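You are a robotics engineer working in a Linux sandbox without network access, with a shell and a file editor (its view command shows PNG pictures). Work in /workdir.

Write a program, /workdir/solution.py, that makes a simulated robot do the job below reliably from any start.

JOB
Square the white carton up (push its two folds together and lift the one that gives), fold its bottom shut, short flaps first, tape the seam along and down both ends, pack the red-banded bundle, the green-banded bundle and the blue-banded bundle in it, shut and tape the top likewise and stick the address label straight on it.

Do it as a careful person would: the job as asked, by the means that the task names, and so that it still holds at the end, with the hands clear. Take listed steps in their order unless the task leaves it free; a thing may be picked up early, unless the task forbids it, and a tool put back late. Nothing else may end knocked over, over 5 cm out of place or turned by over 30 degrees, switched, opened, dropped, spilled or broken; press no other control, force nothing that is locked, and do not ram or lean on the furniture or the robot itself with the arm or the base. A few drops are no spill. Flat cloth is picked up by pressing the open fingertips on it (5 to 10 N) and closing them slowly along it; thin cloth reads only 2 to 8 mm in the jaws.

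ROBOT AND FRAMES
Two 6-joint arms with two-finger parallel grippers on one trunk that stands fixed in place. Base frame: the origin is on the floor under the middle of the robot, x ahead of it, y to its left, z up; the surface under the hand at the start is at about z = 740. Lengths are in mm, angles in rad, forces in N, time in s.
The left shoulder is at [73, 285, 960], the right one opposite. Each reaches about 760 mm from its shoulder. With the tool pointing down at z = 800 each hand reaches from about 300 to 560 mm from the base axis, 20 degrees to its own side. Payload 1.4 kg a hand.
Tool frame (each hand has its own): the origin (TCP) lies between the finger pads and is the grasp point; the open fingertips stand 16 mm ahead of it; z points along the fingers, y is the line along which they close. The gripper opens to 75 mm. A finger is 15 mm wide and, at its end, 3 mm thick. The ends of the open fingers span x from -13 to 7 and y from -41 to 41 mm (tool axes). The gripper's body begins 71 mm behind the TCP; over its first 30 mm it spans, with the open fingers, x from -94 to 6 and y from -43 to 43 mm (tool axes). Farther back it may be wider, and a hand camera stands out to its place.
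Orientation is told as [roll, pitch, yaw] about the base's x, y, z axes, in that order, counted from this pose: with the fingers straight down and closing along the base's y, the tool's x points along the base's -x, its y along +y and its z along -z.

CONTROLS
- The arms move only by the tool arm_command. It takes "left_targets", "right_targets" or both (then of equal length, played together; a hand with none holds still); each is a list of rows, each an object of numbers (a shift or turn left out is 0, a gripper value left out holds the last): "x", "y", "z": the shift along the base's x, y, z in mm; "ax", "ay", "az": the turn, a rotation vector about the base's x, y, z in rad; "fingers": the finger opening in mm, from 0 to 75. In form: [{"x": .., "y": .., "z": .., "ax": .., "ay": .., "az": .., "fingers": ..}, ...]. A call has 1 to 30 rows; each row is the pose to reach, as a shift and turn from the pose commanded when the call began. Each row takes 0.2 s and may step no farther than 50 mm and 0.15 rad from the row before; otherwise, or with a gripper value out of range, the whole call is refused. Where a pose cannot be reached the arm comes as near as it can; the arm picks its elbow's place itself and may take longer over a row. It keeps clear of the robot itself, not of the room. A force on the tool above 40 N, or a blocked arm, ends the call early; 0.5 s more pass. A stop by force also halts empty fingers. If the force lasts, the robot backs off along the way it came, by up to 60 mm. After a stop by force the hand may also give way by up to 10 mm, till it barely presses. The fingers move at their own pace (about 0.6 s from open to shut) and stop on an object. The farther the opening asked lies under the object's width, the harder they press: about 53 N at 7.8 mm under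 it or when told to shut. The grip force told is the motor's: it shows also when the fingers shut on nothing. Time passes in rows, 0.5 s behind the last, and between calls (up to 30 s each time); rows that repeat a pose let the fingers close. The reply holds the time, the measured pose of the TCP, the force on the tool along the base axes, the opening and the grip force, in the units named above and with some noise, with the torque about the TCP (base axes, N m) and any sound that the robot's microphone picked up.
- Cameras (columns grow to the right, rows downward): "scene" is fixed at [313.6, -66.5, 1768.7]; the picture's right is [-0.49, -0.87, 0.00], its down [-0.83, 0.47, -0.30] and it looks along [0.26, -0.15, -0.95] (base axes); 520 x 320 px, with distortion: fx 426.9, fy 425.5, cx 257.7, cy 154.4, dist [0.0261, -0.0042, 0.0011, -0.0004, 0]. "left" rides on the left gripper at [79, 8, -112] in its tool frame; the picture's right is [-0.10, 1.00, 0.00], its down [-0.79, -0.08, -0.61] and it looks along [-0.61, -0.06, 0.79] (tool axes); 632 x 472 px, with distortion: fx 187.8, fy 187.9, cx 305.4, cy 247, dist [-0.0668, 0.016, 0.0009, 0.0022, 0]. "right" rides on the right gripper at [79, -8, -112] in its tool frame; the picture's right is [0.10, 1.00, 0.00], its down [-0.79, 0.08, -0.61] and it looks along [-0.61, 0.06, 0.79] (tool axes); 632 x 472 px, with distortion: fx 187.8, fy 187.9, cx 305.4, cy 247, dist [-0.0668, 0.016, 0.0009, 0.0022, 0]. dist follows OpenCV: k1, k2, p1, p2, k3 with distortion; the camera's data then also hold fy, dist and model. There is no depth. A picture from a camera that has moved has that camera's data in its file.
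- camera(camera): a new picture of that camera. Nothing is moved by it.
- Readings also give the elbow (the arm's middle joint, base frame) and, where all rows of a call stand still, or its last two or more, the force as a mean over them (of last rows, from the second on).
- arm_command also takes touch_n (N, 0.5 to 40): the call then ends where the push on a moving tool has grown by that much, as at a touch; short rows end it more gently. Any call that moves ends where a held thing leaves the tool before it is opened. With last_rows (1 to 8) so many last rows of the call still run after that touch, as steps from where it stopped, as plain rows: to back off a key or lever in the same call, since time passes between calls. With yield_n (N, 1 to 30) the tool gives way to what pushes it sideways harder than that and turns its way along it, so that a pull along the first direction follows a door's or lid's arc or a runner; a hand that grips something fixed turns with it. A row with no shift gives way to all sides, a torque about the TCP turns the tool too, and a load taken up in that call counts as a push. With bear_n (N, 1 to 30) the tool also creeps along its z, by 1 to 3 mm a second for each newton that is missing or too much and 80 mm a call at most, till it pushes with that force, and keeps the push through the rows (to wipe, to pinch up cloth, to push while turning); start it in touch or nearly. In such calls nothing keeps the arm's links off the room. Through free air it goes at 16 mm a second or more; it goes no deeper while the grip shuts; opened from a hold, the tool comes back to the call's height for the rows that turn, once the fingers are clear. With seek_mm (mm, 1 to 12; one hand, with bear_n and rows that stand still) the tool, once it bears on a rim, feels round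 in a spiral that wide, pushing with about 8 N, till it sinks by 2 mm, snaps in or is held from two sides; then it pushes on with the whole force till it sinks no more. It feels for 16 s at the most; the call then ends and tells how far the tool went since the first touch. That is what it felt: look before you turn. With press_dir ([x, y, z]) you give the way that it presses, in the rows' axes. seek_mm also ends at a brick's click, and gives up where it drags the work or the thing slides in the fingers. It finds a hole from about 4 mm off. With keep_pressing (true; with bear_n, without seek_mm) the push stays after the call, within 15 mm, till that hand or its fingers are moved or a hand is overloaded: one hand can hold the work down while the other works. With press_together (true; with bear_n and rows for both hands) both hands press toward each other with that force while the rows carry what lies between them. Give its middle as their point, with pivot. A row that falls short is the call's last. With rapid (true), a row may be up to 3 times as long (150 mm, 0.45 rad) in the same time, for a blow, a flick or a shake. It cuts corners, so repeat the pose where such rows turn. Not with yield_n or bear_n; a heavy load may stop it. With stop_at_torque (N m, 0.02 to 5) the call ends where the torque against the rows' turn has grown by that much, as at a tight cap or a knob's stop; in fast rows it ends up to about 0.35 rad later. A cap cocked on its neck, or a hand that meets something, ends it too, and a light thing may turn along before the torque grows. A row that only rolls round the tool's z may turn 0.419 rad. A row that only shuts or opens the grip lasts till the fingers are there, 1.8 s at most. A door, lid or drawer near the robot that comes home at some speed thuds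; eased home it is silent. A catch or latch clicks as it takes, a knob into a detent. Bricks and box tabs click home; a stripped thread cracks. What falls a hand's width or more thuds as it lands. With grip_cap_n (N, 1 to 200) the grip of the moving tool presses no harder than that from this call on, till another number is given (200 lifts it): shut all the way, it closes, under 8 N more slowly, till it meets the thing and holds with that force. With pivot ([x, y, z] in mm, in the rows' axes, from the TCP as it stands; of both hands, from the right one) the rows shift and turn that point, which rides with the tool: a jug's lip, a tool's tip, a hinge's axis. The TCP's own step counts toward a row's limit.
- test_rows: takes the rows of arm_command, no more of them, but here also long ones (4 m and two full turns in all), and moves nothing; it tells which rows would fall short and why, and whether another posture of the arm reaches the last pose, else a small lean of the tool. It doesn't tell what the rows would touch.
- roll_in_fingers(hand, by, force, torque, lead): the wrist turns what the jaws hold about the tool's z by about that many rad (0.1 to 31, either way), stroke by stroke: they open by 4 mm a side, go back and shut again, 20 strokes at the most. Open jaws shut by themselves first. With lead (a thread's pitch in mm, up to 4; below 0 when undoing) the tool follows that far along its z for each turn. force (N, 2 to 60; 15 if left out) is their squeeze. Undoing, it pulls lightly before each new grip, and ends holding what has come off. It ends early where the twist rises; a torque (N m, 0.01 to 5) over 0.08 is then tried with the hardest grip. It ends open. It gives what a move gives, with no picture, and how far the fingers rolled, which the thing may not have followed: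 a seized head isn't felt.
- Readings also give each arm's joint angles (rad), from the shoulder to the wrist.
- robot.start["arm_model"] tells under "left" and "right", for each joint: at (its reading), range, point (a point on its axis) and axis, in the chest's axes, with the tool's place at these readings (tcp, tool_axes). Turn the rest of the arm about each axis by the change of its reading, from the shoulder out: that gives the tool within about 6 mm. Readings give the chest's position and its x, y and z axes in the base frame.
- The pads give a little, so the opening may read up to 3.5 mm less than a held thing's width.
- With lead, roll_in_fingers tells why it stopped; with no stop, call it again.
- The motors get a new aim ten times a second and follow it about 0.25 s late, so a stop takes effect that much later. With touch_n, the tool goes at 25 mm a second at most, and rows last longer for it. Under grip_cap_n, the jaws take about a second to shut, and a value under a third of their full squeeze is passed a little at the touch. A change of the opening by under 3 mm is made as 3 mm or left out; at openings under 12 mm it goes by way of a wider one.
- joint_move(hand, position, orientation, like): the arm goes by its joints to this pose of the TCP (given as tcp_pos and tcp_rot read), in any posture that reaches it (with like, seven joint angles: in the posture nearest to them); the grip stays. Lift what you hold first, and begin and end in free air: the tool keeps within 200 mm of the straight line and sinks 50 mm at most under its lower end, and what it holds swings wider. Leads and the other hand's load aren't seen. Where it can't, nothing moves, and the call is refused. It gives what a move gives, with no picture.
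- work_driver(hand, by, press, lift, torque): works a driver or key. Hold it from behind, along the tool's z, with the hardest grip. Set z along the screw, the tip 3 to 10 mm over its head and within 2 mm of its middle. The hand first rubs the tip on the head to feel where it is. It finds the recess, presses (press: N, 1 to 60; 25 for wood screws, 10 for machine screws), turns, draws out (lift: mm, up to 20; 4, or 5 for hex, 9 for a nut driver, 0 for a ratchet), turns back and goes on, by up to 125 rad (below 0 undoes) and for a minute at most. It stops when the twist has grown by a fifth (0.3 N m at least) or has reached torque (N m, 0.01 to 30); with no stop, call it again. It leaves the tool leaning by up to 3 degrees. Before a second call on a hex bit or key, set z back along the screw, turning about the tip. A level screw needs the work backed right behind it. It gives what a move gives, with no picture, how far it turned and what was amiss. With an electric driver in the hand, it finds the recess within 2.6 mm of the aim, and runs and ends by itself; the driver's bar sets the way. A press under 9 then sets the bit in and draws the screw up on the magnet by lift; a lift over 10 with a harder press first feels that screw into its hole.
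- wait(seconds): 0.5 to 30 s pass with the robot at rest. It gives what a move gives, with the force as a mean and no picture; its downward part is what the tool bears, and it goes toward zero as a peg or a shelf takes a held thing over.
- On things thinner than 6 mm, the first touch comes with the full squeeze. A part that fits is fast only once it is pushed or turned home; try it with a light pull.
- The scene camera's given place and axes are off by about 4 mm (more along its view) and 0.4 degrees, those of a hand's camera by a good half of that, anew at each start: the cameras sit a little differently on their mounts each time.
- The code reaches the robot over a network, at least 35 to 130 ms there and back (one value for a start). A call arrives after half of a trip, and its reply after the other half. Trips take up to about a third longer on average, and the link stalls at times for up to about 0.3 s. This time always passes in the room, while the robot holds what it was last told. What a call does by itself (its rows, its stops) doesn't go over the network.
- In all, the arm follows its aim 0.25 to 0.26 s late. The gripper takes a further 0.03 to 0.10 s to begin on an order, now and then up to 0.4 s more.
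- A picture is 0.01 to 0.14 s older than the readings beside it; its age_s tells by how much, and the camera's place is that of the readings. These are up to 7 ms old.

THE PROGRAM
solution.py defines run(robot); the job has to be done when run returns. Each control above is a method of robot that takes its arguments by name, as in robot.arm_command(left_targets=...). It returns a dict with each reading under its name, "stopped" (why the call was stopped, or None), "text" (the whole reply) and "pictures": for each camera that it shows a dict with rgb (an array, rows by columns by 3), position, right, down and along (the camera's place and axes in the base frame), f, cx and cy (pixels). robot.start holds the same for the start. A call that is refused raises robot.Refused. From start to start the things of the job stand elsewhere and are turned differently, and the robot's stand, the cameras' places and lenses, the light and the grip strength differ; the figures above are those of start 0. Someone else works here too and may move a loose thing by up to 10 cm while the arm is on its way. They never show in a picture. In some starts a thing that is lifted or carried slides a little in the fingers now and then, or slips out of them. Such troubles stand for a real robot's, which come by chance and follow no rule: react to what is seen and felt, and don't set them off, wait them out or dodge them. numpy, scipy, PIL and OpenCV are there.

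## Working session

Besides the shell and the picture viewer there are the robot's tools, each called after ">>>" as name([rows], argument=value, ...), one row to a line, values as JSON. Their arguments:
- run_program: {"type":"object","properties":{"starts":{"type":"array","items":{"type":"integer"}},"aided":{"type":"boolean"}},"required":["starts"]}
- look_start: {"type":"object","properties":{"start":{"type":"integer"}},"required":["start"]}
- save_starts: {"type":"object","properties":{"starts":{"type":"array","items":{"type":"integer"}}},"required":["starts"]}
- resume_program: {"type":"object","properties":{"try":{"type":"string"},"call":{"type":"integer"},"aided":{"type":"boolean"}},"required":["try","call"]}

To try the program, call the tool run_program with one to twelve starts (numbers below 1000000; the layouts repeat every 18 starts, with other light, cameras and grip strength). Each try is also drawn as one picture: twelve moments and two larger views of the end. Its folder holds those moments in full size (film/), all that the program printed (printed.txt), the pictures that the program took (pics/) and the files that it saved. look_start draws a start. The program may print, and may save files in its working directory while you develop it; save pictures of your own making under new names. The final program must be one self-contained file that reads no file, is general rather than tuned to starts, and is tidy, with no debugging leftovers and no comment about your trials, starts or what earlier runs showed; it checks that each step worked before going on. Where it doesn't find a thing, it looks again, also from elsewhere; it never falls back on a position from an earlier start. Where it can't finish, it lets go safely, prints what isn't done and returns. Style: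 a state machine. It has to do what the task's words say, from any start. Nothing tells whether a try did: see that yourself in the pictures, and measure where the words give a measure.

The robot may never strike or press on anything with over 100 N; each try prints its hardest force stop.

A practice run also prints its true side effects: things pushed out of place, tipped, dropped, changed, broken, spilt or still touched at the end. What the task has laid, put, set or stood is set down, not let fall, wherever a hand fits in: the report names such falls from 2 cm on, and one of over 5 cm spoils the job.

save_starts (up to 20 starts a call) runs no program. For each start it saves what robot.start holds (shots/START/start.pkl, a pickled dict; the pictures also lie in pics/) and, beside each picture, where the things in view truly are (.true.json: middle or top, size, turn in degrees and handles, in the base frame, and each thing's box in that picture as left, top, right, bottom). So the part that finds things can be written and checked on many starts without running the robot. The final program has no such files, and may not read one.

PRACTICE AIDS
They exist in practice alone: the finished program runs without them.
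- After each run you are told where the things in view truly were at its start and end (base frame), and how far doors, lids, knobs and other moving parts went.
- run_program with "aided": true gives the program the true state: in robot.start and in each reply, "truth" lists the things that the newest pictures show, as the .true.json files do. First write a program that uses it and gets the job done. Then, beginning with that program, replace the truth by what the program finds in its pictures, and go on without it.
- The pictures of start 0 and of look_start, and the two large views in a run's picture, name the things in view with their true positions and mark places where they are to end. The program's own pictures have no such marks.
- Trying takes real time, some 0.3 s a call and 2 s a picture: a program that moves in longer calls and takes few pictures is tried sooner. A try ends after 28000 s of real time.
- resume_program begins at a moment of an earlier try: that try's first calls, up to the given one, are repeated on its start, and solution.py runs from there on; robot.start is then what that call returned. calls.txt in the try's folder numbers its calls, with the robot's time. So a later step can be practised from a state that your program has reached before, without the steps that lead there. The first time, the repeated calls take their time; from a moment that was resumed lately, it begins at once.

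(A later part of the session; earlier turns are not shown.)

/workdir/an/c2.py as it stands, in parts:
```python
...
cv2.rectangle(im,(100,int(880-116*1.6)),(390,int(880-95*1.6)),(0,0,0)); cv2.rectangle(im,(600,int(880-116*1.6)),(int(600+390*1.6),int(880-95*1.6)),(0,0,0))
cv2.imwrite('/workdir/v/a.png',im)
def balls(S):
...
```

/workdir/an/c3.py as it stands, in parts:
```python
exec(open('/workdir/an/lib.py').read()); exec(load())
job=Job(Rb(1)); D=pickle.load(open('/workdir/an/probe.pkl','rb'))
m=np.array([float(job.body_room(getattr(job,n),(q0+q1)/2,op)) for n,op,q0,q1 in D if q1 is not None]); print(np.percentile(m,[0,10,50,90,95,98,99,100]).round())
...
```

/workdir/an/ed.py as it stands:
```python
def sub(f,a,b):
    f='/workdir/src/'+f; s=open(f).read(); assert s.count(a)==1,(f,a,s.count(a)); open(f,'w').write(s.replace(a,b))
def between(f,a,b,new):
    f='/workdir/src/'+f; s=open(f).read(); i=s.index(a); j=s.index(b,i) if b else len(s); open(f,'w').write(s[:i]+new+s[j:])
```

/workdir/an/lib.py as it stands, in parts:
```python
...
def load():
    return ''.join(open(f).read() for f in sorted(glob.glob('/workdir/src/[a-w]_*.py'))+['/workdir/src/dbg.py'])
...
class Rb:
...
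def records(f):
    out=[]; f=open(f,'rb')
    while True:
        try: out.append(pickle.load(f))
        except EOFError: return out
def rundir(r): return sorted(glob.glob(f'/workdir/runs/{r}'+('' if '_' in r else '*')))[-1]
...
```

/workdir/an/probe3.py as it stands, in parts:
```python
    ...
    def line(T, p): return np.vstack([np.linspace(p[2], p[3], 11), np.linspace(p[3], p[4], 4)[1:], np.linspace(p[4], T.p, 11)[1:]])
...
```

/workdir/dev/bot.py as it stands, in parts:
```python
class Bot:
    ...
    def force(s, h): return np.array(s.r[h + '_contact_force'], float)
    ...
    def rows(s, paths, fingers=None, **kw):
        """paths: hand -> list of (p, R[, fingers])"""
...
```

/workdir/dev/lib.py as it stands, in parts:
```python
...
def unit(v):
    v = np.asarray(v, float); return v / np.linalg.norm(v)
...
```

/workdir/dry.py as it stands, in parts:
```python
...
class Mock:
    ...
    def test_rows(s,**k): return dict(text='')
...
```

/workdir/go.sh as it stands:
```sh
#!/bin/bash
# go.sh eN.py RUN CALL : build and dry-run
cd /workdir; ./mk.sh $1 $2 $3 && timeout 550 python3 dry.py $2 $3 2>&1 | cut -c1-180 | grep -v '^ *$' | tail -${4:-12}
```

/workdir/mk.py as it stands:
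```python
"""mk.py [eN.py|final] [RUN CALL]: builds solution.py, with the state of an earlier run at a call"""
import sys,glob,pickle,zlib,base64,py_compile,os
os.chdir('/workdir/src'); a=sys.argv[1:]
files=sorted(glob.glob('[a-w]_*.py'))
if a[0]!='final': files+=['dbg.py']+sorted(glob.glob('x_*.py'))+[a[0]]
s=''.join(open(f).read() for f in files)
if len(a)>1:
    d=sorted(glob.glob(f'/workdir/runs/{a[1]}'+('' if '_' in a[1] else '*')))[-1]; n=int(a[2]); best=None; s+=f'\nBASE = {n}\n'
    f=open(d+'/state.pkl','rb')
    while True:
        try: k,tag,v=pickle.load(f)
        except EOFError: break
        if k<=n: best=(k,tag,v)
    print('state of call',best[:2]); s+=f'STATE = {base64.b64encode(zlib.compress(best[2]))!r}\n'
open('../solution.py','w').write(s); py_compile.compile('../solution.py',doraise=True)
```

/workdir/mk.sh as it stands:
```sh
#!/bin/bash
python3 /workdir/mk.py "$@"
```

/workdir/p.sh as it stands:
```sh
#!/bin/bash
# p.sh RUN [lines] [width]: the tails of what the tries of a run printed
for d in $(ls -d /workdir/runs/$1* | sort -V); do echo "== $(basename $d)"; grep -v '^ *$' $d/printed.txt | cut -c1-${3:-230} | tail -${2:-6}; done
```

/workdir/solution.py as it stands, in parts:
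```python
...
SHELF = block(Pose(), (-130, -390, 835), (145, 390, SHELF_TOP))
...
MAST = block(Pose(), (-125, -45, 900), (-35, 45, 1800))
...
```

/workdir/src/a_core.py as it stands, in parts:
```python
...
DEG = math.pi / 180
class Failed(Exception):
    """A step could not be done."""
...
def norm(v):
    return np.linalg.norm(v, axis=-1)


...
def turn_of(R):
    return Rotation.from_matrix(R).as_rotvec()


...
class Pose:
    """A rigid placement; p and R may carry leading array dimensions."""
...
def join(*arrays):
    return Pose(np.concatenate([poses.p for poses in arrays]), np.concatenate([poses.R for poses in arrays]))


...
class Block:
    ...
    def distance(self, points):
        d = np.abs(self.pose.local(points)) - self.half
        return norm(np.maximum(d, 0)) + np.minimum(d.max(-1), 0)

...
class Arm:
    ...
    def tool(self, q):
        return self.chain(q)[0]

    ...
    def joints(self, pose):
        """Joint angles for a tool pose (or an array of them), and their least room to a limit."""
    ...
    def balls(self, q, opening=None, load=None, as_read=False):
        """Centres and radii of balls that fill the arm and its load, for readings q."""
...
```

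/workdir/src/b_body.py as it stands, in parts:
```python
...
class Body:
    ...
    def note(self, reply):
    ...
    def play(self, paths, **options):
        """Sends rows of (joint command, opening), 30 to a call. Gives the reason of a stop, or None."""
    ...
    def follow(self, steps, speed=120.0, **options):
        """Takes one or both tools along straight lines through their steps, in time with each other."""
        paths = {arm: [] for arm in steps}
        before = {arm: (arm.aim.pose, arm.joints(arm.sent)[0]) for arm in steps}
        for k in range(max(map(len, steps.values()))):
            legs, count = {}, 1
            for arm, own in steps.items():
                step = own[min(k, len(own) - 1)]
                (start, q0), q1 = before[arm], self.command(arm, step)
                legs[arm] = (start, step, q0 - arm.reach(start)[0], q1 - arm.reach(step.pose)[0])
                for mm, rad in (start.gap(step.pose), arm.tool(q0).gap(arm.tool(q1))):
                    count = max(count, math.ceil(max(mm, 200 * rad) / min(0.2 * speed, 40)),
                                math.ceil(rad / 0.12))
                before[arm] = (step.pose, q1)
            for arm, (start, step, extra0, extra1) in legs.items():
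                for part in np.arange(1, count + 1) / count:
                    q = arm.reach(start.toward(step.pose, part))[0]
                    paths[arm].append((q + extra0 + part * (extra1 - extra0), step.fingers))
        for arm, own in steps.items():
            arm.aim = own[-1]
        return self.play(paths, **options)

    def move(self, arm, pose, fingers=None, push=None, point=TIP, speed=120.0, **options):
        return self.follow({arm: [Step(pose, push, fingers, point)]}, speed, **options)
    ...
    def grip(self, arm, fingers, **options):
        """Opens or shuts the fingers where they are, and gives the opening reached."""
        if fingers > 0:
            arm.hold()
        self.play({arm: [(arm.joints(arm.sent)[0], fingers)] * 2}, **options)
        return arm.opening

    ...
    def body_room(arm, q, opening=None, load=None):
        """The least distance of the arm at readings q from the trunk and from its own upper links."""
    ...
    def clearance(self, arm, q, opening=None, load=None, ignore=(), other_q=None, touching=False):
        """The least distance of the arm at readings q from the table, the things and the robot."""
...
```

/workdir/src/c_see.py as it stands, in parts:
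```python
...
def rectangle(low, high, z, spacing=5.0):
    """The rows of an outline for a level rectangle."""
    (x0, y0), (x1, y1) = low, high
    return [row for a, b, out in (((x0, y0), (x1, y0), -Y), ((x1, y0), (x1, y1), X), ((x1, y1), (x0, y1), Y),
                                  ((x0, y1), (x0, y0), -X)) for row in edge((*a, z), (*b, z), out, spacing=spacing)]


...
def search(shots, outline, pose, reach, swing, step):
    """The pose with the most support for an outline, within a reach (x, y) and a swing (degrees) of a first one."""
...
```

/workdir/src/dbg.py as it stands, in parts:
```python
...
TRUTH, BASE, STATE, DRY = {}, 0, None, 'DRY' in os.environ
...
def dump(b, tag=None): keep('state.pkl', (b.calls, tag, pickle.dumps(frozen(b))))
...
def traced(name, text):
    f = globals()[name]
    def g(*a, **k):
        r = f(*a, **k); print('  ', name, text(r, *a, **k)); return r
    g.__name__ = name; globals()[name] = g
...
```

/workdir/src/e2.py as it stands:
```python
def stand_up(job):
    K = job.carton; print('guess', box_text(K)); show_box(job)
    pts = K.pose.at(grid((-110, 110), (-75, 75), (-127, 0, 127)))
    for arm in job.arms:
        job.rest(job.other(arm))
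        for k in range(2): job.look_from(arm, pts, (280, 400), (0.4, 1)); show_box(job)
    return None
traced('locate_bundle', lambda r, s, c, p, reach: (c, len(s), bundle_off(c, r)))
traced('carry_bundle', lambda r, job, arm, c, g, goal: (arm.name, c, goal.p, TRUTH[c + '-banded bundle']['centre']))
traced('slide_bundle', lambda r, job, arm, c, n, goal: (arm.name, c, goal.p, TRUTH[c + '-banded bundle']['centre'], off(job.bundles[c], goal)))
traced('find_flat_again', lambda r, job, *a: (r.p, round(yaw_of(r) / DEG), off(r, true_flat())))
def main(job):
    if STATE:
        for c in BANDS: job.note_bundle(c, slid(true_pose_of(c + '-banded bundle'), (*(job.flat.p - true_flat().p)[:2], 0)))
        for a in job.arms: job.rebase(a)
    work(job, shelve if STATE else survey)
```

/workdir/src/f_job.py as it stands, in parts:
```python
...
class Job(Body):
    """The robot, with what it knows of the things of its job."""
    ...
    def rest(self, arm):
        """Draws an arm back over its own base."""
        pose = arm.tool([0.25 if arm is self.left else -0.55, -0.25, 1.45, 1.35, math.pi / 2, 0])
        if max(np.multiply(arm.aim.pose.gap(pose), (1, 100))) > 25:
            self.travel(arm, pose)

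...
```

```bash
cd /workdir && python3 - <<'EOF'
s=open('/workdir/src/e2.py').read()
s=s.replace("lambda r, job, arm, c, g, goal: (arm.name, c, goal.p, TRUTH[c + '-banded bundle']['centre'])","lambda r, job, arm, c, g, h, goal: (arm.name, c, round(norm(turn_of(g.R @ h.R.T)) / DEG), goal.p, TRUTH[c + '-banded bundle']['centre'])")
s=''.join(l for l in s.splitlines(True) if 'slide_bundle' not in l and "traced('locate_bundle'" not in l)
open('/workdir/src/e2.py','w').write(s)
EOF
./go.sh e2.py 081_start9 69 30
```

```text
state of call (68, 'shelve')
[112] -> square_up t=140 real=5
   find_flat_again (array([ 365., -185.,  740.]), -95, '(41 42 39.8)')
   find_flat_again (array([ 365., -185.,  740.]), -95, '(41 42 39.8)')
   [118] 6 0 | [ 324. -227.  747.] yaw -135 [ 0. -1. -0.] th 2 L0 R0 F0 B0 | l[0. 0. 0.] r[0. 0. 0.]
   [119] 12 0 | [ 324. -227.  747.] yaw -135 [ 0. -1. -0.] th 2 L0 R0 F0 B0 | l[0. 0. 0.] r[0. 0. 0.]
   [120] 18 0 | [ 324. -227.  747.] yaw -135 [ 0. -1. -0.] th 2 L0 R0 F0 B0 | l[0. 0. 0.] r[0. 0. 0.]
   [121] 18 4 | [ 324. -227.  747.] yaw -135 [ 0. -1. -0.] th 2 L0 R0 F0 B0 | l[0. 0. 0.] r[0. 0. 0.]
   [122] 18 12 | [ 324. -227.  747.] yaw -135 [ 0. -1. -0.] th 2 L0 R0 F0 B0 | l[0. 0. 0.] r[0. 0. 0.]
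   [123] 18 24 | [ 324. -227.  747.] yaw -135 [ 0. -1. -0.] th 2 L0 R0 F0 B0 | l[0. 0. 0.] r[0. 0. 0.]
   [124] 25 10 0 | [ 324. -227.  747.] yaw -135 [ 0. -1. -0.] th 2 L0 R0 F0 B0 | l[0. 0. 0.] r[0. 0. 0.]
   [125] 35 6 0 | [ 324. -227.  747.] yaw -135 [ 0. -1. -0.] th 2 L0 R0 F0 B0 | l[0. 0. 0.] r[0. 0. 0.]
   [126] 50 4 0 | [ 324. -227.  747.] yaw -135 [ 0. -1. -0.] th 2 L0 R0 F0 B0 | l[0. 0. 0.] r[0. 0. 0.]
   [127] 70 4 0 | [ 324. -227.  747.] yaw -135 [ 0. -1. -0.] th 2 L0 R0 F0 B0 | l[0. 0. 0.] r[0. 0. 0.]
   [128] 90 3 2 | [ 324. -227.  747.] yaw -135 [ 0. -1. -0.] th 2 L0 R0 F0 B0 | l[0. 0. 0.] r[0. 0. 0.]
   [129] 95 1 5 | [ 324. -227.  747.] yaw -135 [ 0. -1. -0.] th 2 L0 R0 F0 B0 | l[0. 0. 0.] r[0. 0. 0.]
   [132] 110 3 | [ 324. -227.  747.] yaw -135 [ 0. -1. -0.] th 2 L0 R0 F0 B0 | l[0. 0. 0.] r[0. 0. 0.]
   [133] 122 2 | [ 324. -227.  747.] yaw -135 [ 0. -1. -0.] th 2 L0 R0 F0 B0 | l[0. 0. 0.] r[0. 0. 0.]
   [134] 135 2 | [ 324. -227.  747.] yaw -135 [ 0. -1. -0.] th 2 L0 R0 F0 B0 | l[0. 0. 0.] r[0. 0. 0.]
   [135] 135 2 | [ 324. -227.  747.] yaw -135 [ 0. -1. -0.] th 2 L0 R0 F0 B0 | l[0. 0. 0.] r[0. 0. 0.]
   [136] 120 1 | [ 324. -227.  747.] yaw -135 [ 0. -1. -0.] th 2 L0 R0 F0 B0 | l[0. 0. 0.] r[0. 0. 0.]
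   [137] 105 1 | [ 324. -227.  747.] yaw -135 [ 0. -1. -0.] th 2 L0 R0 F0 B0 | l[0. 0. 0.] r[0. 0. 0.]
   [138] 95 0 | [ 324. -227.  747.] yaw -135 [ 0. -1. -0.] th 2 L0 R0 F0 B0 | l[0. 0. 0.] r[0. 0. 0.]
[139] -> stand_up t=140 real=6
guess [ 370. -122.  817.] yaw -95 [ 0. -1.  0.] th 81 L0 R0 F0 B0
[139]  [ 324. -227.  747.] yaw -135 [ 0. -1. -0.] th 2 L0 R0 F0 B0
[142]  [ 324. -227.  747.] yaw -135 [ 0. -1. -0.] th 2 L0 R0 F0 B0
[144]  [ 324. -227.  747.] yaw -135 [ 0. -1. -0.] th 2 L0 R0 F0 B0
[147]  [ 324. -227.  747.] yaw -135 [ 0. -1. -0.] th 2 L0 R0 F0 B0
[149]  [ 324. -227.  747.] yaw -135 [ 0. -1. -0.] th 2 L0 R0 F0 B0
end 149
```

```bash
cd /workdir && python3 - <<'EOF'
exec(open('/workdir/an/ed.py').read())
sub('b_body.py',"        return self.play(paths, **options)\n\n    def move","        stopped = self.play(paths, **options)\n        if stopped and 'touch_n' not in options:\n            raise Failed('a move was cut short: ' + stopped)\n        return stopped\n\n    def move")
EOF
./mk.sh e2.py
```

```text
(no output)
```

>>> run_program(starts=[9,12,6], aided=true)

```text
start 9: the program ran to its end; ended at 198 s after 106 calls; force stops 0; side effects: bundle red is still touched; bundle blue is still touched; picture: runs/083_start9/film.png
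truly, at the start (base frame, mm): red-banded bundle middle [495.0, 30.0, 757.0], turned 66.0 degrees; white carton inside top [345.0, -142.0, 818.0], turned -135.0 degrees; green-banded bundle middle [691.0, 24.0, 757.0], turned -104.0 degrees; blue-banded bundle middle [598.0, -149.0, 757.0], turned -34.0 degrees; address label middle [735.0, -76.0, 815.0], turned -134.0 degrees; white carton left wall middle [401.0, -149.0, 748.0], turned to 2.0 degrees (shut 90.0, open 0.0); white carton front bottom flap middle [313.0, -111.0, 742.0], turned to 0.0 degrees (shut 90.0, open 0.0); white carton left bottom flap middle [341.0, -89.0, 748.0], turned to 0.0 degrees (shut 90.0, open 0.0); white carton back wall middle [271.0, -280.0, 751.0], turned to 178.0 degrees (shut 90.0, open 0.0); white carton front top flap middle [439.0, -236.0, 742.0], turned to 0.0 degrees (shut 90.0, open 0.0); white carton left top flap middle [461.0, -208.0, 748.0], turned to 0.0 degrees (shut 90.0, open 0.0); white carton back bottom flap middle [208.0, -218.0, 751.0], turned to 0.0 degrees (shut 90.0, open 0.0); white carton back top flap middle [334.0, -343.0, 751.0], turned to 0.0 degrees (shut 90.0, open 0.0); carton leaflet middle [576.0, -476.0, 873.0], turned -135.0 degrees; red tape gun middle [146.0, -551.0, 769.0], turned -23.0 degrees
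truly, at the end (base frame, mm): red-banded bundle middle [83.0, -9.0, 873.0], turned -14.0 degrees; white carton inside top [345.0, -142.0, 818.0], turned -135.0 degrees; green-banded bundle middle [741.0, 13.0, 757.0], turned -128.0 degrees; blue-banded bundle middle [85.0, -101.0, 873.0], turned 165.0 degrees; address label middle [735.0, -76.0, 815.0], turned -134.0 degrees; label feeder middle [754.0, -94.0, 777.0], turned -134.0 degrees; white carton left top flap middle [461.0, -208.0, 748.0], turned to 0.0 degrees (shut 90.0, open 0.0); white carton left wall middle [401.0, -149.0, 748.0], turned to 2.0 degrees (shut 90.0, open 0.0); white carton front top flap middle [439.0, -236.0, 742.0], turned to 0.0 degrees (shut 90.0, open 0.0); white carton left bottom flap middle [341.0, -89.0, 748.0], turned to 0.0 degrees (shut 90.0, open 0.0); white carton front bottom flap middle [313.0, -111.0, 742.0], turned to 0.0 degrees (shut 90.0, open 0.0)
truly, parts that move: white carton left wall turns from 90 (shut) to 0 (open) degrees: 2 at the start, 2 to 2 on the way, 2 at the end; white carton front bottom flap turns from 90 (shut) to 0 (open) degrees: 0 at the start, 0 to 0 on the way, 0 at the end; white carton left bottom flap turns from 90 (shut) to 0 (open) degrees: 0 at the start, 0 to 0 on the way, 0 at the end; white carton back wall turns from 90 (shut) to 0 (open) degrees: 178 at the start, 178 to 178 on the way, 178 at the end; white carton front top flap turns from 90 (shut) to 0 (open) degrees: 0 at the start, 0 to 0 on the way, 0 at the end; white carton left top flap turns from 90 (shut) to 0 (open) degrees: 0 at the start, 0 to 0 on the way, 0 at the end; white carton back bottom flap turns from 90 (shut) to 0 (open) degrees: 0 at the start, 0 to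 0 on the way, 0 at the end; white carton back top flap turns from 90 (shut) to 0 (open) degrees: 0 at the start, 0 to 0 on the way, 0 at the end

start 12: the program ran to its end; ended at 215 s after 116 calls; force stops 0; side effects: bundle green is still touched; bundle blue is still touched; picture: runs/083_start12/film.png
truly, at the start (base frame, mm): red-banded bundle middle [666.0, -38.0, 757.0], turned -79.0 degrees; white carton inside top [321.0, -184.0, 818.0], turned -121.0 degrees; green-banded bundle middle [521.0, -51.0, 757.0], turned 118.0 degrees; blue-banded bundle middle [588.0, -323.0, 757.0], turned 115.0 degrees; address label middle [741.0, -181.0, 815.0], turned -140.0 degrees; white carton back wall middle [282.0, -335.0, 751.0], turned to 178.0 degrees (shut 90.0, open 0.0); white carton back bottom flap middle [206.0, -289.0, 751.0], turned to 0.0 degrees (shut 90.0, open 0.0); white carton back top flap middle [358.0, -381.0, 751.0], turned to 0.0 degrees (shut 90.0, open 0.0); white carton front bottom flap middle [284.0, -161.0, 742.0], turned to 0.0 degrees (shut 90.0, open 0.0); white carton left wall middle [378.0, -177.0, 748.0], turned to 2.0 degrees (shut 90.0, open 0.0); white carton left bottom flap middle [305.0, -133.0, 748.0], turned to 0.0 degrees (shut 90.0, open 0.0); white carton front top flap middle [436.0, -253.0, 742.0], turned to 0.0 degrees (shut 90.0, open 0.0); white carton left top flap middle [450.0, -220.0, 748.0], turned to 0.0 degrees (shut 90.0, open 0.0); red tape gun middle [193.0, -541.0, 769.0], turned -36.0 degrees
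truly, at the end (base frame, mm): red-banded bundle middle [666.0, -38.0, 757.0], turned -79.0 degrees; white carton inside top [321.0, -184.0, 818.0], turned -121.0 degrees; green-banded bundle middle [83.0, -7.0, 873.0], turned 0.0 degrees; blue-banded bundle middle [250.0, -510.0, 1094.0], turned -130.0 degrees; address label middle [741.0, -181.0, 815.0], turned -140.0 degrees; red tape gun middle [193.0, -541.0, 769.0], turned -36.0 degrees; white carton back top flap middle [358.0, -381.0, 751.0], turned to 0.0 degrees (shut 90.0, open 0.0); white carton back wall middle [282.0, -335.0, 751.0], turned to 178.0 degrees (shut 90.0, open 0.0); white carton back bottom flap middle [206.0, -289.0, 751.0], turned to 0.0 degrees (shut 90.0, open 0.0)
truly, parts that move: white carton back wall turns from 90 (shut) to 0 (open) degrees: 178 at the start, 178 to 178 on the way, 178 at the end; white carton back bottom flap turns from 90 (shut) to 0 (open) degrees: 0 at the start, 0 to 0 on the way, 0 at the end; white carton back top flap turns from 90 (shut) to 0 (open) degrees: 0 at the start, 0 to 0 on the way, 0 at the end; white carton front bottom flap turns from 90 (shut) to 0 (open) degrees: 0 at the start, 0 to 0 on the way, 0 at the end; white carton left wall turns from 90 (shut) to 0 (open) degrees: 2 at the start, 2 to 2 on the way, 2 at the end; white carton left bottom flap turns from 90 (shut) to 0 (open) degrees: 0 at the start, 0 to 0 on the way, 0 at the end; white carton front top flap turns from 90 (shut) to 0 (open) degrees: 0 at the start, 0 to 0 on the way, 0 at the end; white carton left top flap turns from 90 (shut) to 0 (open) degrees: 0 at the start, 0 to 0 on the way, 0 at the end

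start 6: the program ran to its end; ended at 290 s after 163 calls; force stops 1, the hardest at 40 N; side effects: bundle red is still touched; bundle green is still touched; bundle blue is still touched; picture: runs/083_start6/film.png
truly, at the start (base frame, mm): red-banded bundle middle [506.0, -210.0, 757.0], turned -76.0 degrees; white carton inside top [280.0, -216.0, 818.0], turned -135.0 degrees; green-banded bundle middle [407.0, -18.0, 757.0], turned 102.0 degrees; blue-banded bundle middle [508.0, 81.0, 757.0], turned -119.0 degrees; address label middle [590.0, -110.0, 815.0], turned -135.0 degrees; white carton front top flap middle [374.0, -310.0, 742.0], turned to 0.0 degrees (shut 90.0, open 0.0); white carton back top flap middle [268.0, -416.0, 751.0], turned to 0.0 degrees (shut 90.0, open 0.0); white carton left top flap middle [396.0, -283.0, 748.0], turned to 0.0 degrees (shut 90.0, open 0.0); white carton back wall middle [205.0, -354.0, 751.0], turned to 178.0 degrees (shut 90.0, open 0.0); white carton left wall middle [336.0, -223.0, 748.0], turned to 2.0 degrees (shut 90.0, open 0.0); carton leaflet middle [505.0, -547.0, 873.0], turned -135.0 degrees; white carton left bottom flap middle [276.0, -163.0, 748.0], turned to 0.0 degrees (shut 90.0, open 0.0); white carton front bottom flap middle [248.0, -185.0, 742.0], turned to 0.0 degrees (shut 90.0, open 0.0); white carton back bottom flap middle [142.0, -291.0, 751.0], turned to 0.0 degrees (shut 90.0, open 0.0); red tape gun middle [30.0, -548.0, 769.0], turned -35.0 degrees; label feeder middle [609.0, -128.0, 777.0], turned -135.0 degrees
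truly, at the end (base frame, mm): white carton middle [322.0, -153.0, 742.0], turned -95.0 degrees; red-banded bundle middle [78.0, -105.0, 873.0], turned -15.0 degrees; white carton inside top [277.0, -149.0, 818.0], turned -95.0 degrees; green-banded bundle middle [77.0, -10.0, 873.0], turned 165.0 degrees; blue-banded bundle middle [80.0, 84.0, 873.0], turned -15.0 degrees; address label middle [590.0, -110.0, 815.0], turned -135.0 degrees; white carton back bottom flap middle [231.0, -169.0, 893.0], turned to 0.0 degrees (shut 90.0, open 0.0); white carton back wall middle [320.0, -177.0, 893.0], turned to 99.6 degrees (shut 90.0, open 0.0); white carton back top flap middle [408.0, -185.0, 893.0], turned to 0.0 degrees (shut 90.0, open 0.0); white carton right bottom flap middle [226.0, -269.0, 817.0], turned to -0.0 degrees (shut 90.0, open 0.0); white carton right wall middle [311.0, -276.0, 817.0], turned to 80.4 degrees (shut 90.0, open 0.0); white carton right top flap middle [395.0, -284.0, 817.0], turned to -0.0 degrees (shut 90.0, open 0.0); white carton left bottom flap middle [246.0, -46.0, 818.0], turned to 0.0 degrees (shut 90.0, open 0.0); white carton left wall middle [331.0, -54.0, 818.0], turned to 80.4 degrees (shut 90.0, open 0.0); white carton front bottom flap middle [233.0, -145.0, 742.0], turned to 0.4 degrees (shut 90.0, open 0.0); white carton left top flap middle [415.0, -61.0, 818.0], turned to 0.0 degrees (shut 90.0, open 0.0)
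truly, parts that move: white carton front top flap turns from 90 (shut) to 0 (open) degrees: 0 at the start, 0 to 0.1 on the way, 0.1 at the end; white carton back top flap turns from 90 (shut) to 0 (open) degrees: 0 at the start, 0 to 0 on the way, 0 at the end; white carton left top flap turns from 90 (shut) to 0 (open) degrees: 0 at the start, 0 to 0 on the way, 0 at the end; white carton back wall turns from 90 (shut) to 0 (open) degrees: 178 at the start, 45 to 178 on the way, 99.6 at the end; white carton left wall turns from 90 (shut) to 0 (open) degrees: 2 at the start, 2 to 135 on the way, 80.4 at the end; white carton left bottom flap turns from 90 (shut) to 0 (open) degrees: 0 at the start, 0 to 0 on the way, 0 at the end; white carton front bottom flap turns from 90 (shut) to 0 (open) degrees: 0 at the start, 0 to 0.4 on the way, 0.4 at the end; white carton back bottom flap turns from 90 (shut) to 0 (open) degrees: 0 at the start, 0 to 0 on the way, 0 at the end
```

```bash
cd /workdir && ./p.sh 083_start9 12 200; ./p.sh 083_start12 8 200; ./p.sh 083_start6 36 150
```

```text
== 083_start9
[0] -> survey t=0 real=0
[68] -> shelve t=0 real=202
   carry_bundle ('left', 'red', 0, array([ 80., -10., 856.]), [83.0, -9.0, 873.0])
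[83] -> shelve t=0 real=220
   carry_bundle ('right', 'blue', 0, array([  80., -105.,  856.]), [85.0, -101.0, 873.0])
[96] -> shelve t=0 real=238
shelve: the green-banded bundle was not gripped
[104] -> shelve t=196 real=246
shelve: the green-banded bundle is not where it was
end 106
== 083_start12
SHORT 95 right row 19 (row 19: the arm would meet the robot's body; short by 16.0 mm and 0.14 rad)
SHORT 97 right row 3 (row 3: the arm would meet the robot's body; short by 12.0 mm and 0.087 rad)
SHORT 99 right row 19 (row 19: the arm would meet the robot's body; short by 11.0 mm and 0.105 rad)
shelve: the right arm is stopped on its way
[100] -> shelve t=187 real=239
SHORT 101 right row 3 (row 3: the arm would meet the robot's body; short by 7.0 mm and 0.035 rad)
shelve: the blue-banded bundle is lost
end 116
== 083_start6
   find_flat_again (array([ 313.9 , -218.47,  740.  ]), -94, '(1 -0 0.2)')
[115] -> square_up t=0 real=267
   find_flat_again (array([ 312.79, -219.54,  740.  ]), -94, '(-1 -1 0.2)')
   find_flat_again (array([ 312.19, -220.01,  740.  ]), -95, '(-1 -2 -0.2)')
STOP 123 stopped in row 9 (right hand): the force on the tool passed its limit at 40 N (the readings are from after the stop); the commanded pose is n
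square_up: a move was cut short: stopped in row 9 (right hand): the force on the tool passed its limit at 40 N (the readings are from after the stop);
[123] -> square_up t=229 real=279
   find_flat_again (array([ 313.06, -229.07,  740.  ]), -95, '(-0 -2 0.2)')
   find_flat_again (array([ 311.79, -229.71,  740.  ]), -95, '(-1 -2 -0.1)')
   [132] 6 0 | [ 313. -231.  746.] yaw -95 [-0. -1.  0.] th 2 L0 R-0 F0 B0 | l[ 5. -2.  4.] r[ 1. -1. -4.]
   [133] 12 0 | [ 313. -232.  747.] yaw -95 [-0.01 -1.    0.  ] th 2 L0 R-0 F0 B0 | l[ 0. -0.  1.] r[-1.  0. -1.]
   [134] 18 0 | [ 313. -232.  747.] yaw -95 [-0.01 -1.    0.  ] th 2 L0 R-0 F0 B0 | l[-0.  0.  1.] r[ 1.  0. -0.]
   [135] 18 4 | [ 314. -232.  749.] yaw -95 [-0.01 -1.    0.  ] th 4 L0 R-0 F0 B0 | l[-1.  0.  1.] r[ 0.  0. -0.]
   [136] 18 12 | [ 314. -231.  753.] yaw -95 [-0. -1.  0.] th 7 L0 R-0 F0 B0 | l[-1.  0.  1.] r[-0. -1. -1.]
   [137] 18 24 | [ 314. -230.  761.] yaw -95 [-0. -1. -0.] th 14 L0 R-0 F0 B0 | l[-1.  0.  1.] r[-3. -6. -2.]
   [138] 25 10 0 | [ 314. -224.  775.] yaw -95 [-0. -1.  0.] th 25 L0 R-0 F0 B0 | l[-0.  2.  2.] r[ 1.  1. -1.]
   [139] 35 6 0 | [ 315. -218.  786.] yaw -95 [-0. -1.  0.] th 34 L0 R-0 F0 B0 | l[-1.  2.  1.] r[ 1.  2. -2.]
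   [140] 50 4 0 | [ 316. -206.  801.] yaw -95 [ 0.01 -1.    0.01] th 48 L0 R-0 F0 B0 | l[-1.  2.  2.] r[ 3.  1. -1.]
   [141] 70 4 0 | [ 318. -182.  815.] yaw -95 [-0.01 -1.    0.01] th 70 L0 R-0 F0 B0 | l[-1.  2.  1.] r[-0. -1. -1.]
   [142] 90 3 2 | [ 320. -157.  820.] yaw -95 [-0.01 -1.    0.  ] th 90 L0 R-0 F0 B0 | l[-2.  2.  2.] r[ 2. -1. -1.]
   [143] 95 1 5 | [ 321. -151.  820.] yaw -95 [-0.01 -1.    0.01] th 94 L0 R-0 F0 B0 | l[-3.  2.  3.] r[ 4. -1. -0.]
   [146] 110 3 | [ 323. -131.  815.] yaw -95 [ 0. -1.  0.] th 110 L0 R-0 F0 B0 | l[-2. -0.  1.] r[ 2. -2.  0.]
   [147] 122 2 | [ 325. -116.  807.] yaw -95 [ 0. -1. -0.] th 122 L0 R-0 F0 B0 | l[-2. -0.  1.] r[ 2. -2.  1.]
   [148] 135 2 | [ 326. -102.  797.] yaw -95 [ 0. -1.  0.] th 135 L0 R-0 F0 B0 | l[-2. -0.  1.] r[ 1. -2. -0.]
   [149] 135 2 | [ 326. -102.  797.] yaw -95 [ 0. -1.  0.] th 135 L0 R-0 F0 B0 | l[-2. -0.  1.] r[ 1. -2. -0.]
   [150] 120 1 | [ 325. -114.  808.] yaw -95 [ 0. -1.  0.] th 121 L0 R-0 F0 B0 | l[-2. -0.  1.] r[ 1.  2. -0.]
   [151] 105 1 | [ 324. -133.  816.] yaw -95 [-0. -1.  0.] th 105 L0 R-0 F0 B0 | l[-2. -1.  1.] r[ 0.  0. -0.]
   [152] 95 0 | [ 322. -148.  818.] yaw -95 [ 0. -1.  0.] th 93 L0 R-0 F0 B0 | l[-2. -1.  1.] r[ 1. -4.  0.]
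[153] -> stand_up t=272 real=318
guess [ 317. -157.  817.] yaw -95 [ 0. -1.  0.] th 81 L0 R0 F0 B0
[153]  [ 321. -165.  817.] yaw -95 [-0. -1.  0.] th 80 L0 R-0 F0 B0
[156]  [ 321. -165.  817.] yaw -95 [-0. -1.  0.] th 80 L0 R-0 F0 B0
[158]  [ 321. -165.  817.] yaw -95 [-0. -1.  0.] th 80 L0 R-0 F0 B0
[161]  [ 321. -165.  817.] yaw -95 [-0. -1.  0.] th 80 L0 R-0 F0 B0
[163]  [ 321. -165.  817.] yaw -95 [-0. -1.  0.] th 80 L0 R-0 F0 B0
end 163
```

```bash
cd /workdir && cat > an/c7.py <<'EOF'
exec(open('/workdir/an/lib.py').read()); exec(load())
def logs(r): return records(rundir(r)+'/log.pkl')
job=Job(Rb(1)); L=logs('083_start12')
for k in (94,95,96,97,98,99,100,101):
    job.note(L[k]); a=job.right; c,r=a.balls(a.q,as_read=True)
    print(k,a.read.p.round(),a.q.round(2),'body',job.body_room(a,a.q,55).round(),'mast',(MAST.distance(c)-r).min().round(),(MAST.distance(c)-r).argmin(),c[(MAST.distance(c)-r).argmin()].round())
L=logs('083_start6')
for k in range(120,125):
    job.note(L[k]); print(k,*[f'{a.read.p.round()} F{a.force.round()}' for a in job.arms],[t['centre'] for t in L[k].get('truth',[]) if 'left wall' in t['name']])
L=logs('083_start9')
for k in range(97,105):
    job.note(L[k]); a=job.right; print(k,a.read.p.round(),a.force.round(),a.opening,[(t['centre'],t['yaw']) for t in L[k].get('truth',[]) if 'green' in t['name']])
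EOF
python3 an/c7.py; sed -n '124p' runs/083_start6/calls.txt | cut -c1-300
```

```text
94 [ 585. -324.  806.] [ 0.09  1.03  1.02  1.02  1.75 -1.9 ] body 91.0 mast 284.0 0 [ 181. -289. 1021.]
SHORT 2 right row 19 (row 19: the arm would meet the robot's body; short by 16.0 mm and 0.14 rad)
95 [  73. -132.  913.] [ 1.82 -0.24  2.33  1.12  1.67 -1.05] body 19.0 mast 27.0 43 [  4. -58. 960.]
96 [  74. -140.  919.] [ 1.76 -0.25  2.31  1.17  1.62 -0.95] body 24.0 mast 37.0 47 [  9. -79. 996.]
SHORT 4 right row 3 (row 3: the arm would meet the robot's body; short by 12.0 mm and 0.087 rad)
97 [  86. -124.  918.] [ 1.76 -0.22  2.3   1.13  1.69 -1.08] body 19.0 mast 33.0 47 [ 10. -72. 992.]
98 [  75. -137.  921.] [ 1.76 -0.25  2.29  1.17  1.63 -0.96] body 23.0 mast 35.0 47 [ 10. -76. 999.]
SHORT 6 right row 19 (row 19: the arm would meet the robot's body; short by 11.0 mm and 0.105 rad)
99 [  87. -100.  925.] [ 1.89 -0.26  2.35  1.06  1.87 -1.3 ] body 15.0 mast 14.0 43 [ -9. -57. 962.]
100 [ 93. -98. 949.] [ 2.   -0.36  2.4   1.06  2.05 -1.3 ] body 27.0 mast 20.0 43 [-11. -69. 975.]
SHORT 8 right row 3 (row 3: the arm would meet the robot's body; short by 7.0 mm and 0.035 rad)
101 [130. -87. 938.] [ 1.82 -0.27  2.4   0.94  2.1  -1.28] body 23.0 mast 43.0 47 [ 22. -68. 982.]
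120 [ 318.  240. 1138.] F[ 0. -0.  0.] [130. -87. 938.] F[-1. -2. -2.] [[322.0, -109.0, 748.0]]
121 [ 318.  240. 1138.] F[ 0. -0.  0.] [130. -87. 938.] F[-1. -2. -2.] [[322.0, -109.0, 748.0]]
122 [324. -10. 755.] F[-2.  3.  8.] [ 303. -434.  763.] F[ 0. -2.  7.] [[322.0, -109.0, 748.0]]
STOP 12 stopped in row 9 (right hand): the force on the tool passed its limit at 40 N (the readings are from after the stop); the commanded pose is now the me
123 [326. -36. 758.] F[ 0.  0. -3.] [ 302. -428.  765.] F[0. 0. 0.] [[323.0, -119.0, 748.0]]
124 [327. -36. 758.] F[ 1. -0. -1.] [ 299. -427.  786.] F[-0. -1. -1.] [[322.0, -118.0, 748.0]]
97 [676.  29. 838.] [-2. -0.  0.] 72.4 [([691.0, 24.0, 757.0], -104.0)]
98 [676.  29. 838.] [-2. -0.  0.] 72.4 [([691.0, 24.0, 757.0], -104.0)]
99 [677.  27. 828.] [2. 2. 0.] 72.4 [([691.0, 24.0, 757.0], -104.0)]
100 [678.  27. 822.] [-10.  -5.   1.] 72.4 [([691.0, 24.0, 757.0], -104.0)]
101 [679.  28. 788.] [-9. -4.  3.] 72.2 [([691.0, 24.0, 757.0], -104.0)]
102 [679.  29. 782.] [-3. -1.  1.] 0.0 [([722.0, 14.0, 757.0], -110.0)]
103 [671.  39. 780.] [-4. -0. -1.] 74.2 [([740.0, 14.0, 758.0], -127.0)]
104 [676.  28. 822.] [ 6.  3. -2.] 74.2 [([741.0, 13.0, 757.0], -128.0)]
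124 230.5 s arm_command
```

```bash
cd /workdir && cat > src/e3.py <<'EOF'
def main(job):
    b = job; robot = job.robot; rng = np.random.default_rng(6); out = []
    for a in b.arms: job.rest(a)
    def row(arm, P): return dict(zip(('x', 'y', 'z', 'ax', 'ay', 'az'), map(float, np.r_[P.p - arm.sent.p, turn_of(P.R @ arm.sent.R.T)])))
    for opening in (55,):
        for a in b.arms: job.grip(a, opening)
        n = 0
        while n < (3 if DRY else 500):
            a = b.arms[rng.random() < 0.7]; q0 = a.joints(a.sent)[0]
            P = Pose(np.array([rng.uniform(0, 300), a.side * rng.uniform(-130, 350), rng.uniform(880, 1100)]), Rotation.random(random_state=rng.integers(1 << 30)).as_matrix())
            q, room = a.joints(P)
            if room < 0.05 or P.R[2, 2] > -0.4 or not -22 < b.body_room(a, q) < 0: continue
            path = np.linspace(q0, q, 200); c = b.body_room(a, path); k0 = max(int(np.argmax(c < 50)), 3)
            if b.clearance(a, path[:k0]).min() < 20: continue
            via = np.vstack([np.linspace(q0, path[k0], 5)[1:], np.linspace(path[k0], q, 26)])
            try: rep = robot.test_rows(**{a.name + '_targets': [row(a, a.tool(x)) for x in via]})
            except robot.Refused as e: print(e); n += 1; continue
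            out.append((a.name, opening, via, rep.get('text'))); n += 1
    pickle.dump(out, open('probe.pkl', 'wb')); print(len(out))
EOF
./mk.sh e3.py && timeout 300 python3 dry.py shots/1 | grep -v '^ *$' | tail
```

```text
3
end 4
```

>>> resume_program(try="082_start1", call=2, aided=true)

```text
start 1: the program ran to its end; ended at 76 s after 502 calls; force stops 0; side effects: none; picture: runs/084_start1/film.png
truly, at the start (base frame, mm): red-banded bundle middle [689.0, 39.0, 757.0], turned 144.0 degrees; white carton inside top [359.0, -190.0, 818.0], turned -107.0 degrees; green-banded bundle middle [497.0, -15.0, 757.0], turned 33.0 degrees; blue-banded bundle middle [592.0, -75.0, 757.0], turned -135.0 degrees; address label middle [763.0, -82.0, 815.0], turned -155.0 degrees; white carton left bottom flap middle [331.0, -145.0, 748.0], turned to 0.0 degrees (shut 90.0, open 0.0); white carton front bottom flap middle [317.0, -177.0, 742.0], turned to 0.0 degrees (shut 90.0, open 0.0); white carton left wall middle [412.0, -169.0, 748.0], turned to 2.0 degrees (shut 90.0, open 0.0); white carton back bottom flap middle [274.0, -321.0, 751.0], turned to 0.0 degrees (shut 90.0, open 0.0); white carton back wall middle [359.0, -346.0, 751.0], turned to 178.0 degrees (shut 90.0, open 0.0); white carton left top flap middle [494.0, -193.0, 748.0], turned to 0.0 degrees (shut 90.0, open 0.0); white carton front top flap middle [487.0, -228.0, 742.0], turned to 0.0 degrees (shut 90.0, open 0.0); white carton back top flap middle [444.0, -372.0, 751.0], turned to 0.0 degrees (shut 90.0, open 0.0); red tape gun middle [199.0, -571.0, 769.0], turned -15.0 degrees; carton leaflet middle [647.0, -493.0, 873.0], turned -129.0 degrees
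truly, at the end (base frame, mm): red-banded bundle middle [689.0, 39.0, 757.0], turned 144.0 degrees; white carton inside top [359.0, -190.0, 818.0], turned -107.0 degrees; green-banded bundle middle [497.0, -15.0, 757.0], turned 33.0 degrees; blue-banded bundle middle [592.0, -75.0, 757.0], turned -135.0 degrees; address label middle [763.0, -82.0, 815.0], turned -155.0 degrees; red tape gun middle [199.0, -571.0, 769.0], turned -15.0 degrees; white carton back bottom flap middle [274.0, -321.0, 751.0], turned to 0.0 degrees (shut 90.0, open 0.0); white carton back wall middle [359.0, -346.0, 751.0], turned to 178.0 degrees (shut 90.0, open 0.0); white carton back top flap middle [444.0, -372.0, 751.0], turned to 0.0 degrees (shut 90.0, open 0.0)
truly, parts that move: white carton left bottom flap turns from 90 (shut) to 0 (open) degrees: 0 at the start, 0 to 0 on the way, 0 at the end; white carton front bottom flap turns from 90 (shut) to 0 (open) degrees: 0 at the start, 0 to 0 on the way, 0 at the end; white carton left wall turns from 90 (shut) to 0 (open) degrees: 2 at the start, 2 to 2 on the way, 2 at the end; white carton back bottom flap turns from 90 (shut) to 0 (open) degrees: 0 at the start, 0 to 0 on the way, 0 at the end; white carton back wall turns from 90 (shut) to 0 (open) degrees: 178 at the start, 178 to 178 on the way, 178 at the end; white carton left top flap turns from 90 (shut) to 0 (open) degrees: 0 at the start, 0 to 0 on the way, 0 at the end; white carton front top flap turns from 90 (shut) to 0 (open) degrees: 0 at the start, 0 to 0 on the way, 0 at the end; white carton back top flap turns from 90 (shut) to 0 (open) degrees: 0 at the start, 0 to 0 on the way, 0 at the end
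```

```bash
cd /workdir && cat > an/c1.py <<'EOF'
exec(open('/workdir/an/lib.py').read()); exec(load())
import re
job=Job(Rb(1)); out=pickle.load(open(rundir('084')+'/probe.pkl','rb')); rows=[]
print(Counter(re.sub(r'.*\(row \d+: ','',t).split(';')[0] if 'short' in t else 'ok' for *_,t in out))
im=np.full((700,1400,3),255,np.uint8)
for name,op,via,t in out:
    m=re.search(r"\(row (\d+): the arm would meet the robot's body",t); a=getattr(job,name)
    if not m: continue
    k=int(m.group(1))-1; q=(via[k-1]+via[k])/2; c,r=a.balls(q,op,as_read=True)
    own=norm(c[8:,None]-c[None,:5])-r[8:,None]-(70,70,52,28,24)
    d=[(MAST.distance(c)-r).min(),min((F.distance(c[7:])-r[7:]).min() for F in FEET),own.min(),(norm(c[8:]-a.base)-r[8:]-75).min(),(SHELF.distance(c[3:])-r[3:]).min()]
    rows.append([float(job.body_room(a,q,op)),*d,k])
    if min(d[1:])>15:
        j=(MAST.distance(c)-r).argmin(); g=unit([MAST.distance(c[j]+e)-MAST.distance(c[j]-e) for e in np.eye(3)]); p=c[j]-g*r[j]; col=(0,0,255) if r[j]<15 else (0,160,0) if r[j]<30 else (255,0,0)
        cv2.circle(im,(int(350-p[1]*2.5),int(350-p[0]*2.5)),3,col,-1); cv2.circle(im,(int(1000+p[0]*1.5),int(690-(p[2]-850)*1.5)),3,col,-1)
cv2.rectangle(im,(int(350-45*2.5),int(350+35*2.5)),(int(350+45*2.5),690),(0,0,0)); cv2.line(im,(int(1000-35*1.5),0),(int(1000-35*1.5),690),(0,0,0))
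cv2.imwrite('/workdir/v/a.png',im[::1,::1]); rows=np.array(rows); print(np.percentile(rows[:,0],[0,10,50,90,95,98,100]).round())
print(rows[rows[:,0]>8].round()[:25])
EOF
python3 an/c1.py
```

```text
Counter({'ok': 261, "the arm would meet the robot's body": 204, 'joint 4 at its end (1 is at the shoulder)': 19, 'joint 6 at its end (1 is at the shoulder)': 15, 'joint 4, 6 at its end (1 is at the shoulder)': 1})
[-24. -14.  -4.   7.  15.  30.  47.]
[[  9.  21.  88.   9.  64.  56.  23.]
 [ 19.  30. 177.  41.  95. 156.  23.]
 [ 19.  30.  66.  71.  22.  41.  17.]
 [ 27.  72.  83.  48.  27. 108.  24.]
 [ 45.  56. 179. 108. 123. 152.   5.]
 [ 36.  45. 158.  78. 111. 137.  10.]
 [  9. 103.  98. 103.  74.   2.  21.]
 [ 30.  88.  74.  60.  30.  85.  14.]
 [ 15.  16. 182.  95. 149.  84.  18.]
 [ 15.  20. 102.  19.  74.  68.  28.]
 [ 14.  18. 128. 105.  93.  79.  21.]
 [ 16.  17. 118.  32.  52.  76.  28.]
 [ 18.  19. 208.  61. 134. 186.  18.]
 [ 10. 190.  11.  57.  21.  17.  19.]
 [ 21.  42.  99.  66.  75.  25.  13.]
 [ 47.  59. 134.  94.  78.  40.   6.]
 [  9. 131. 155. 123. 160.   2.  20.]
 [ 34. 120.  69.  84.  34.  59.  11.]]
```

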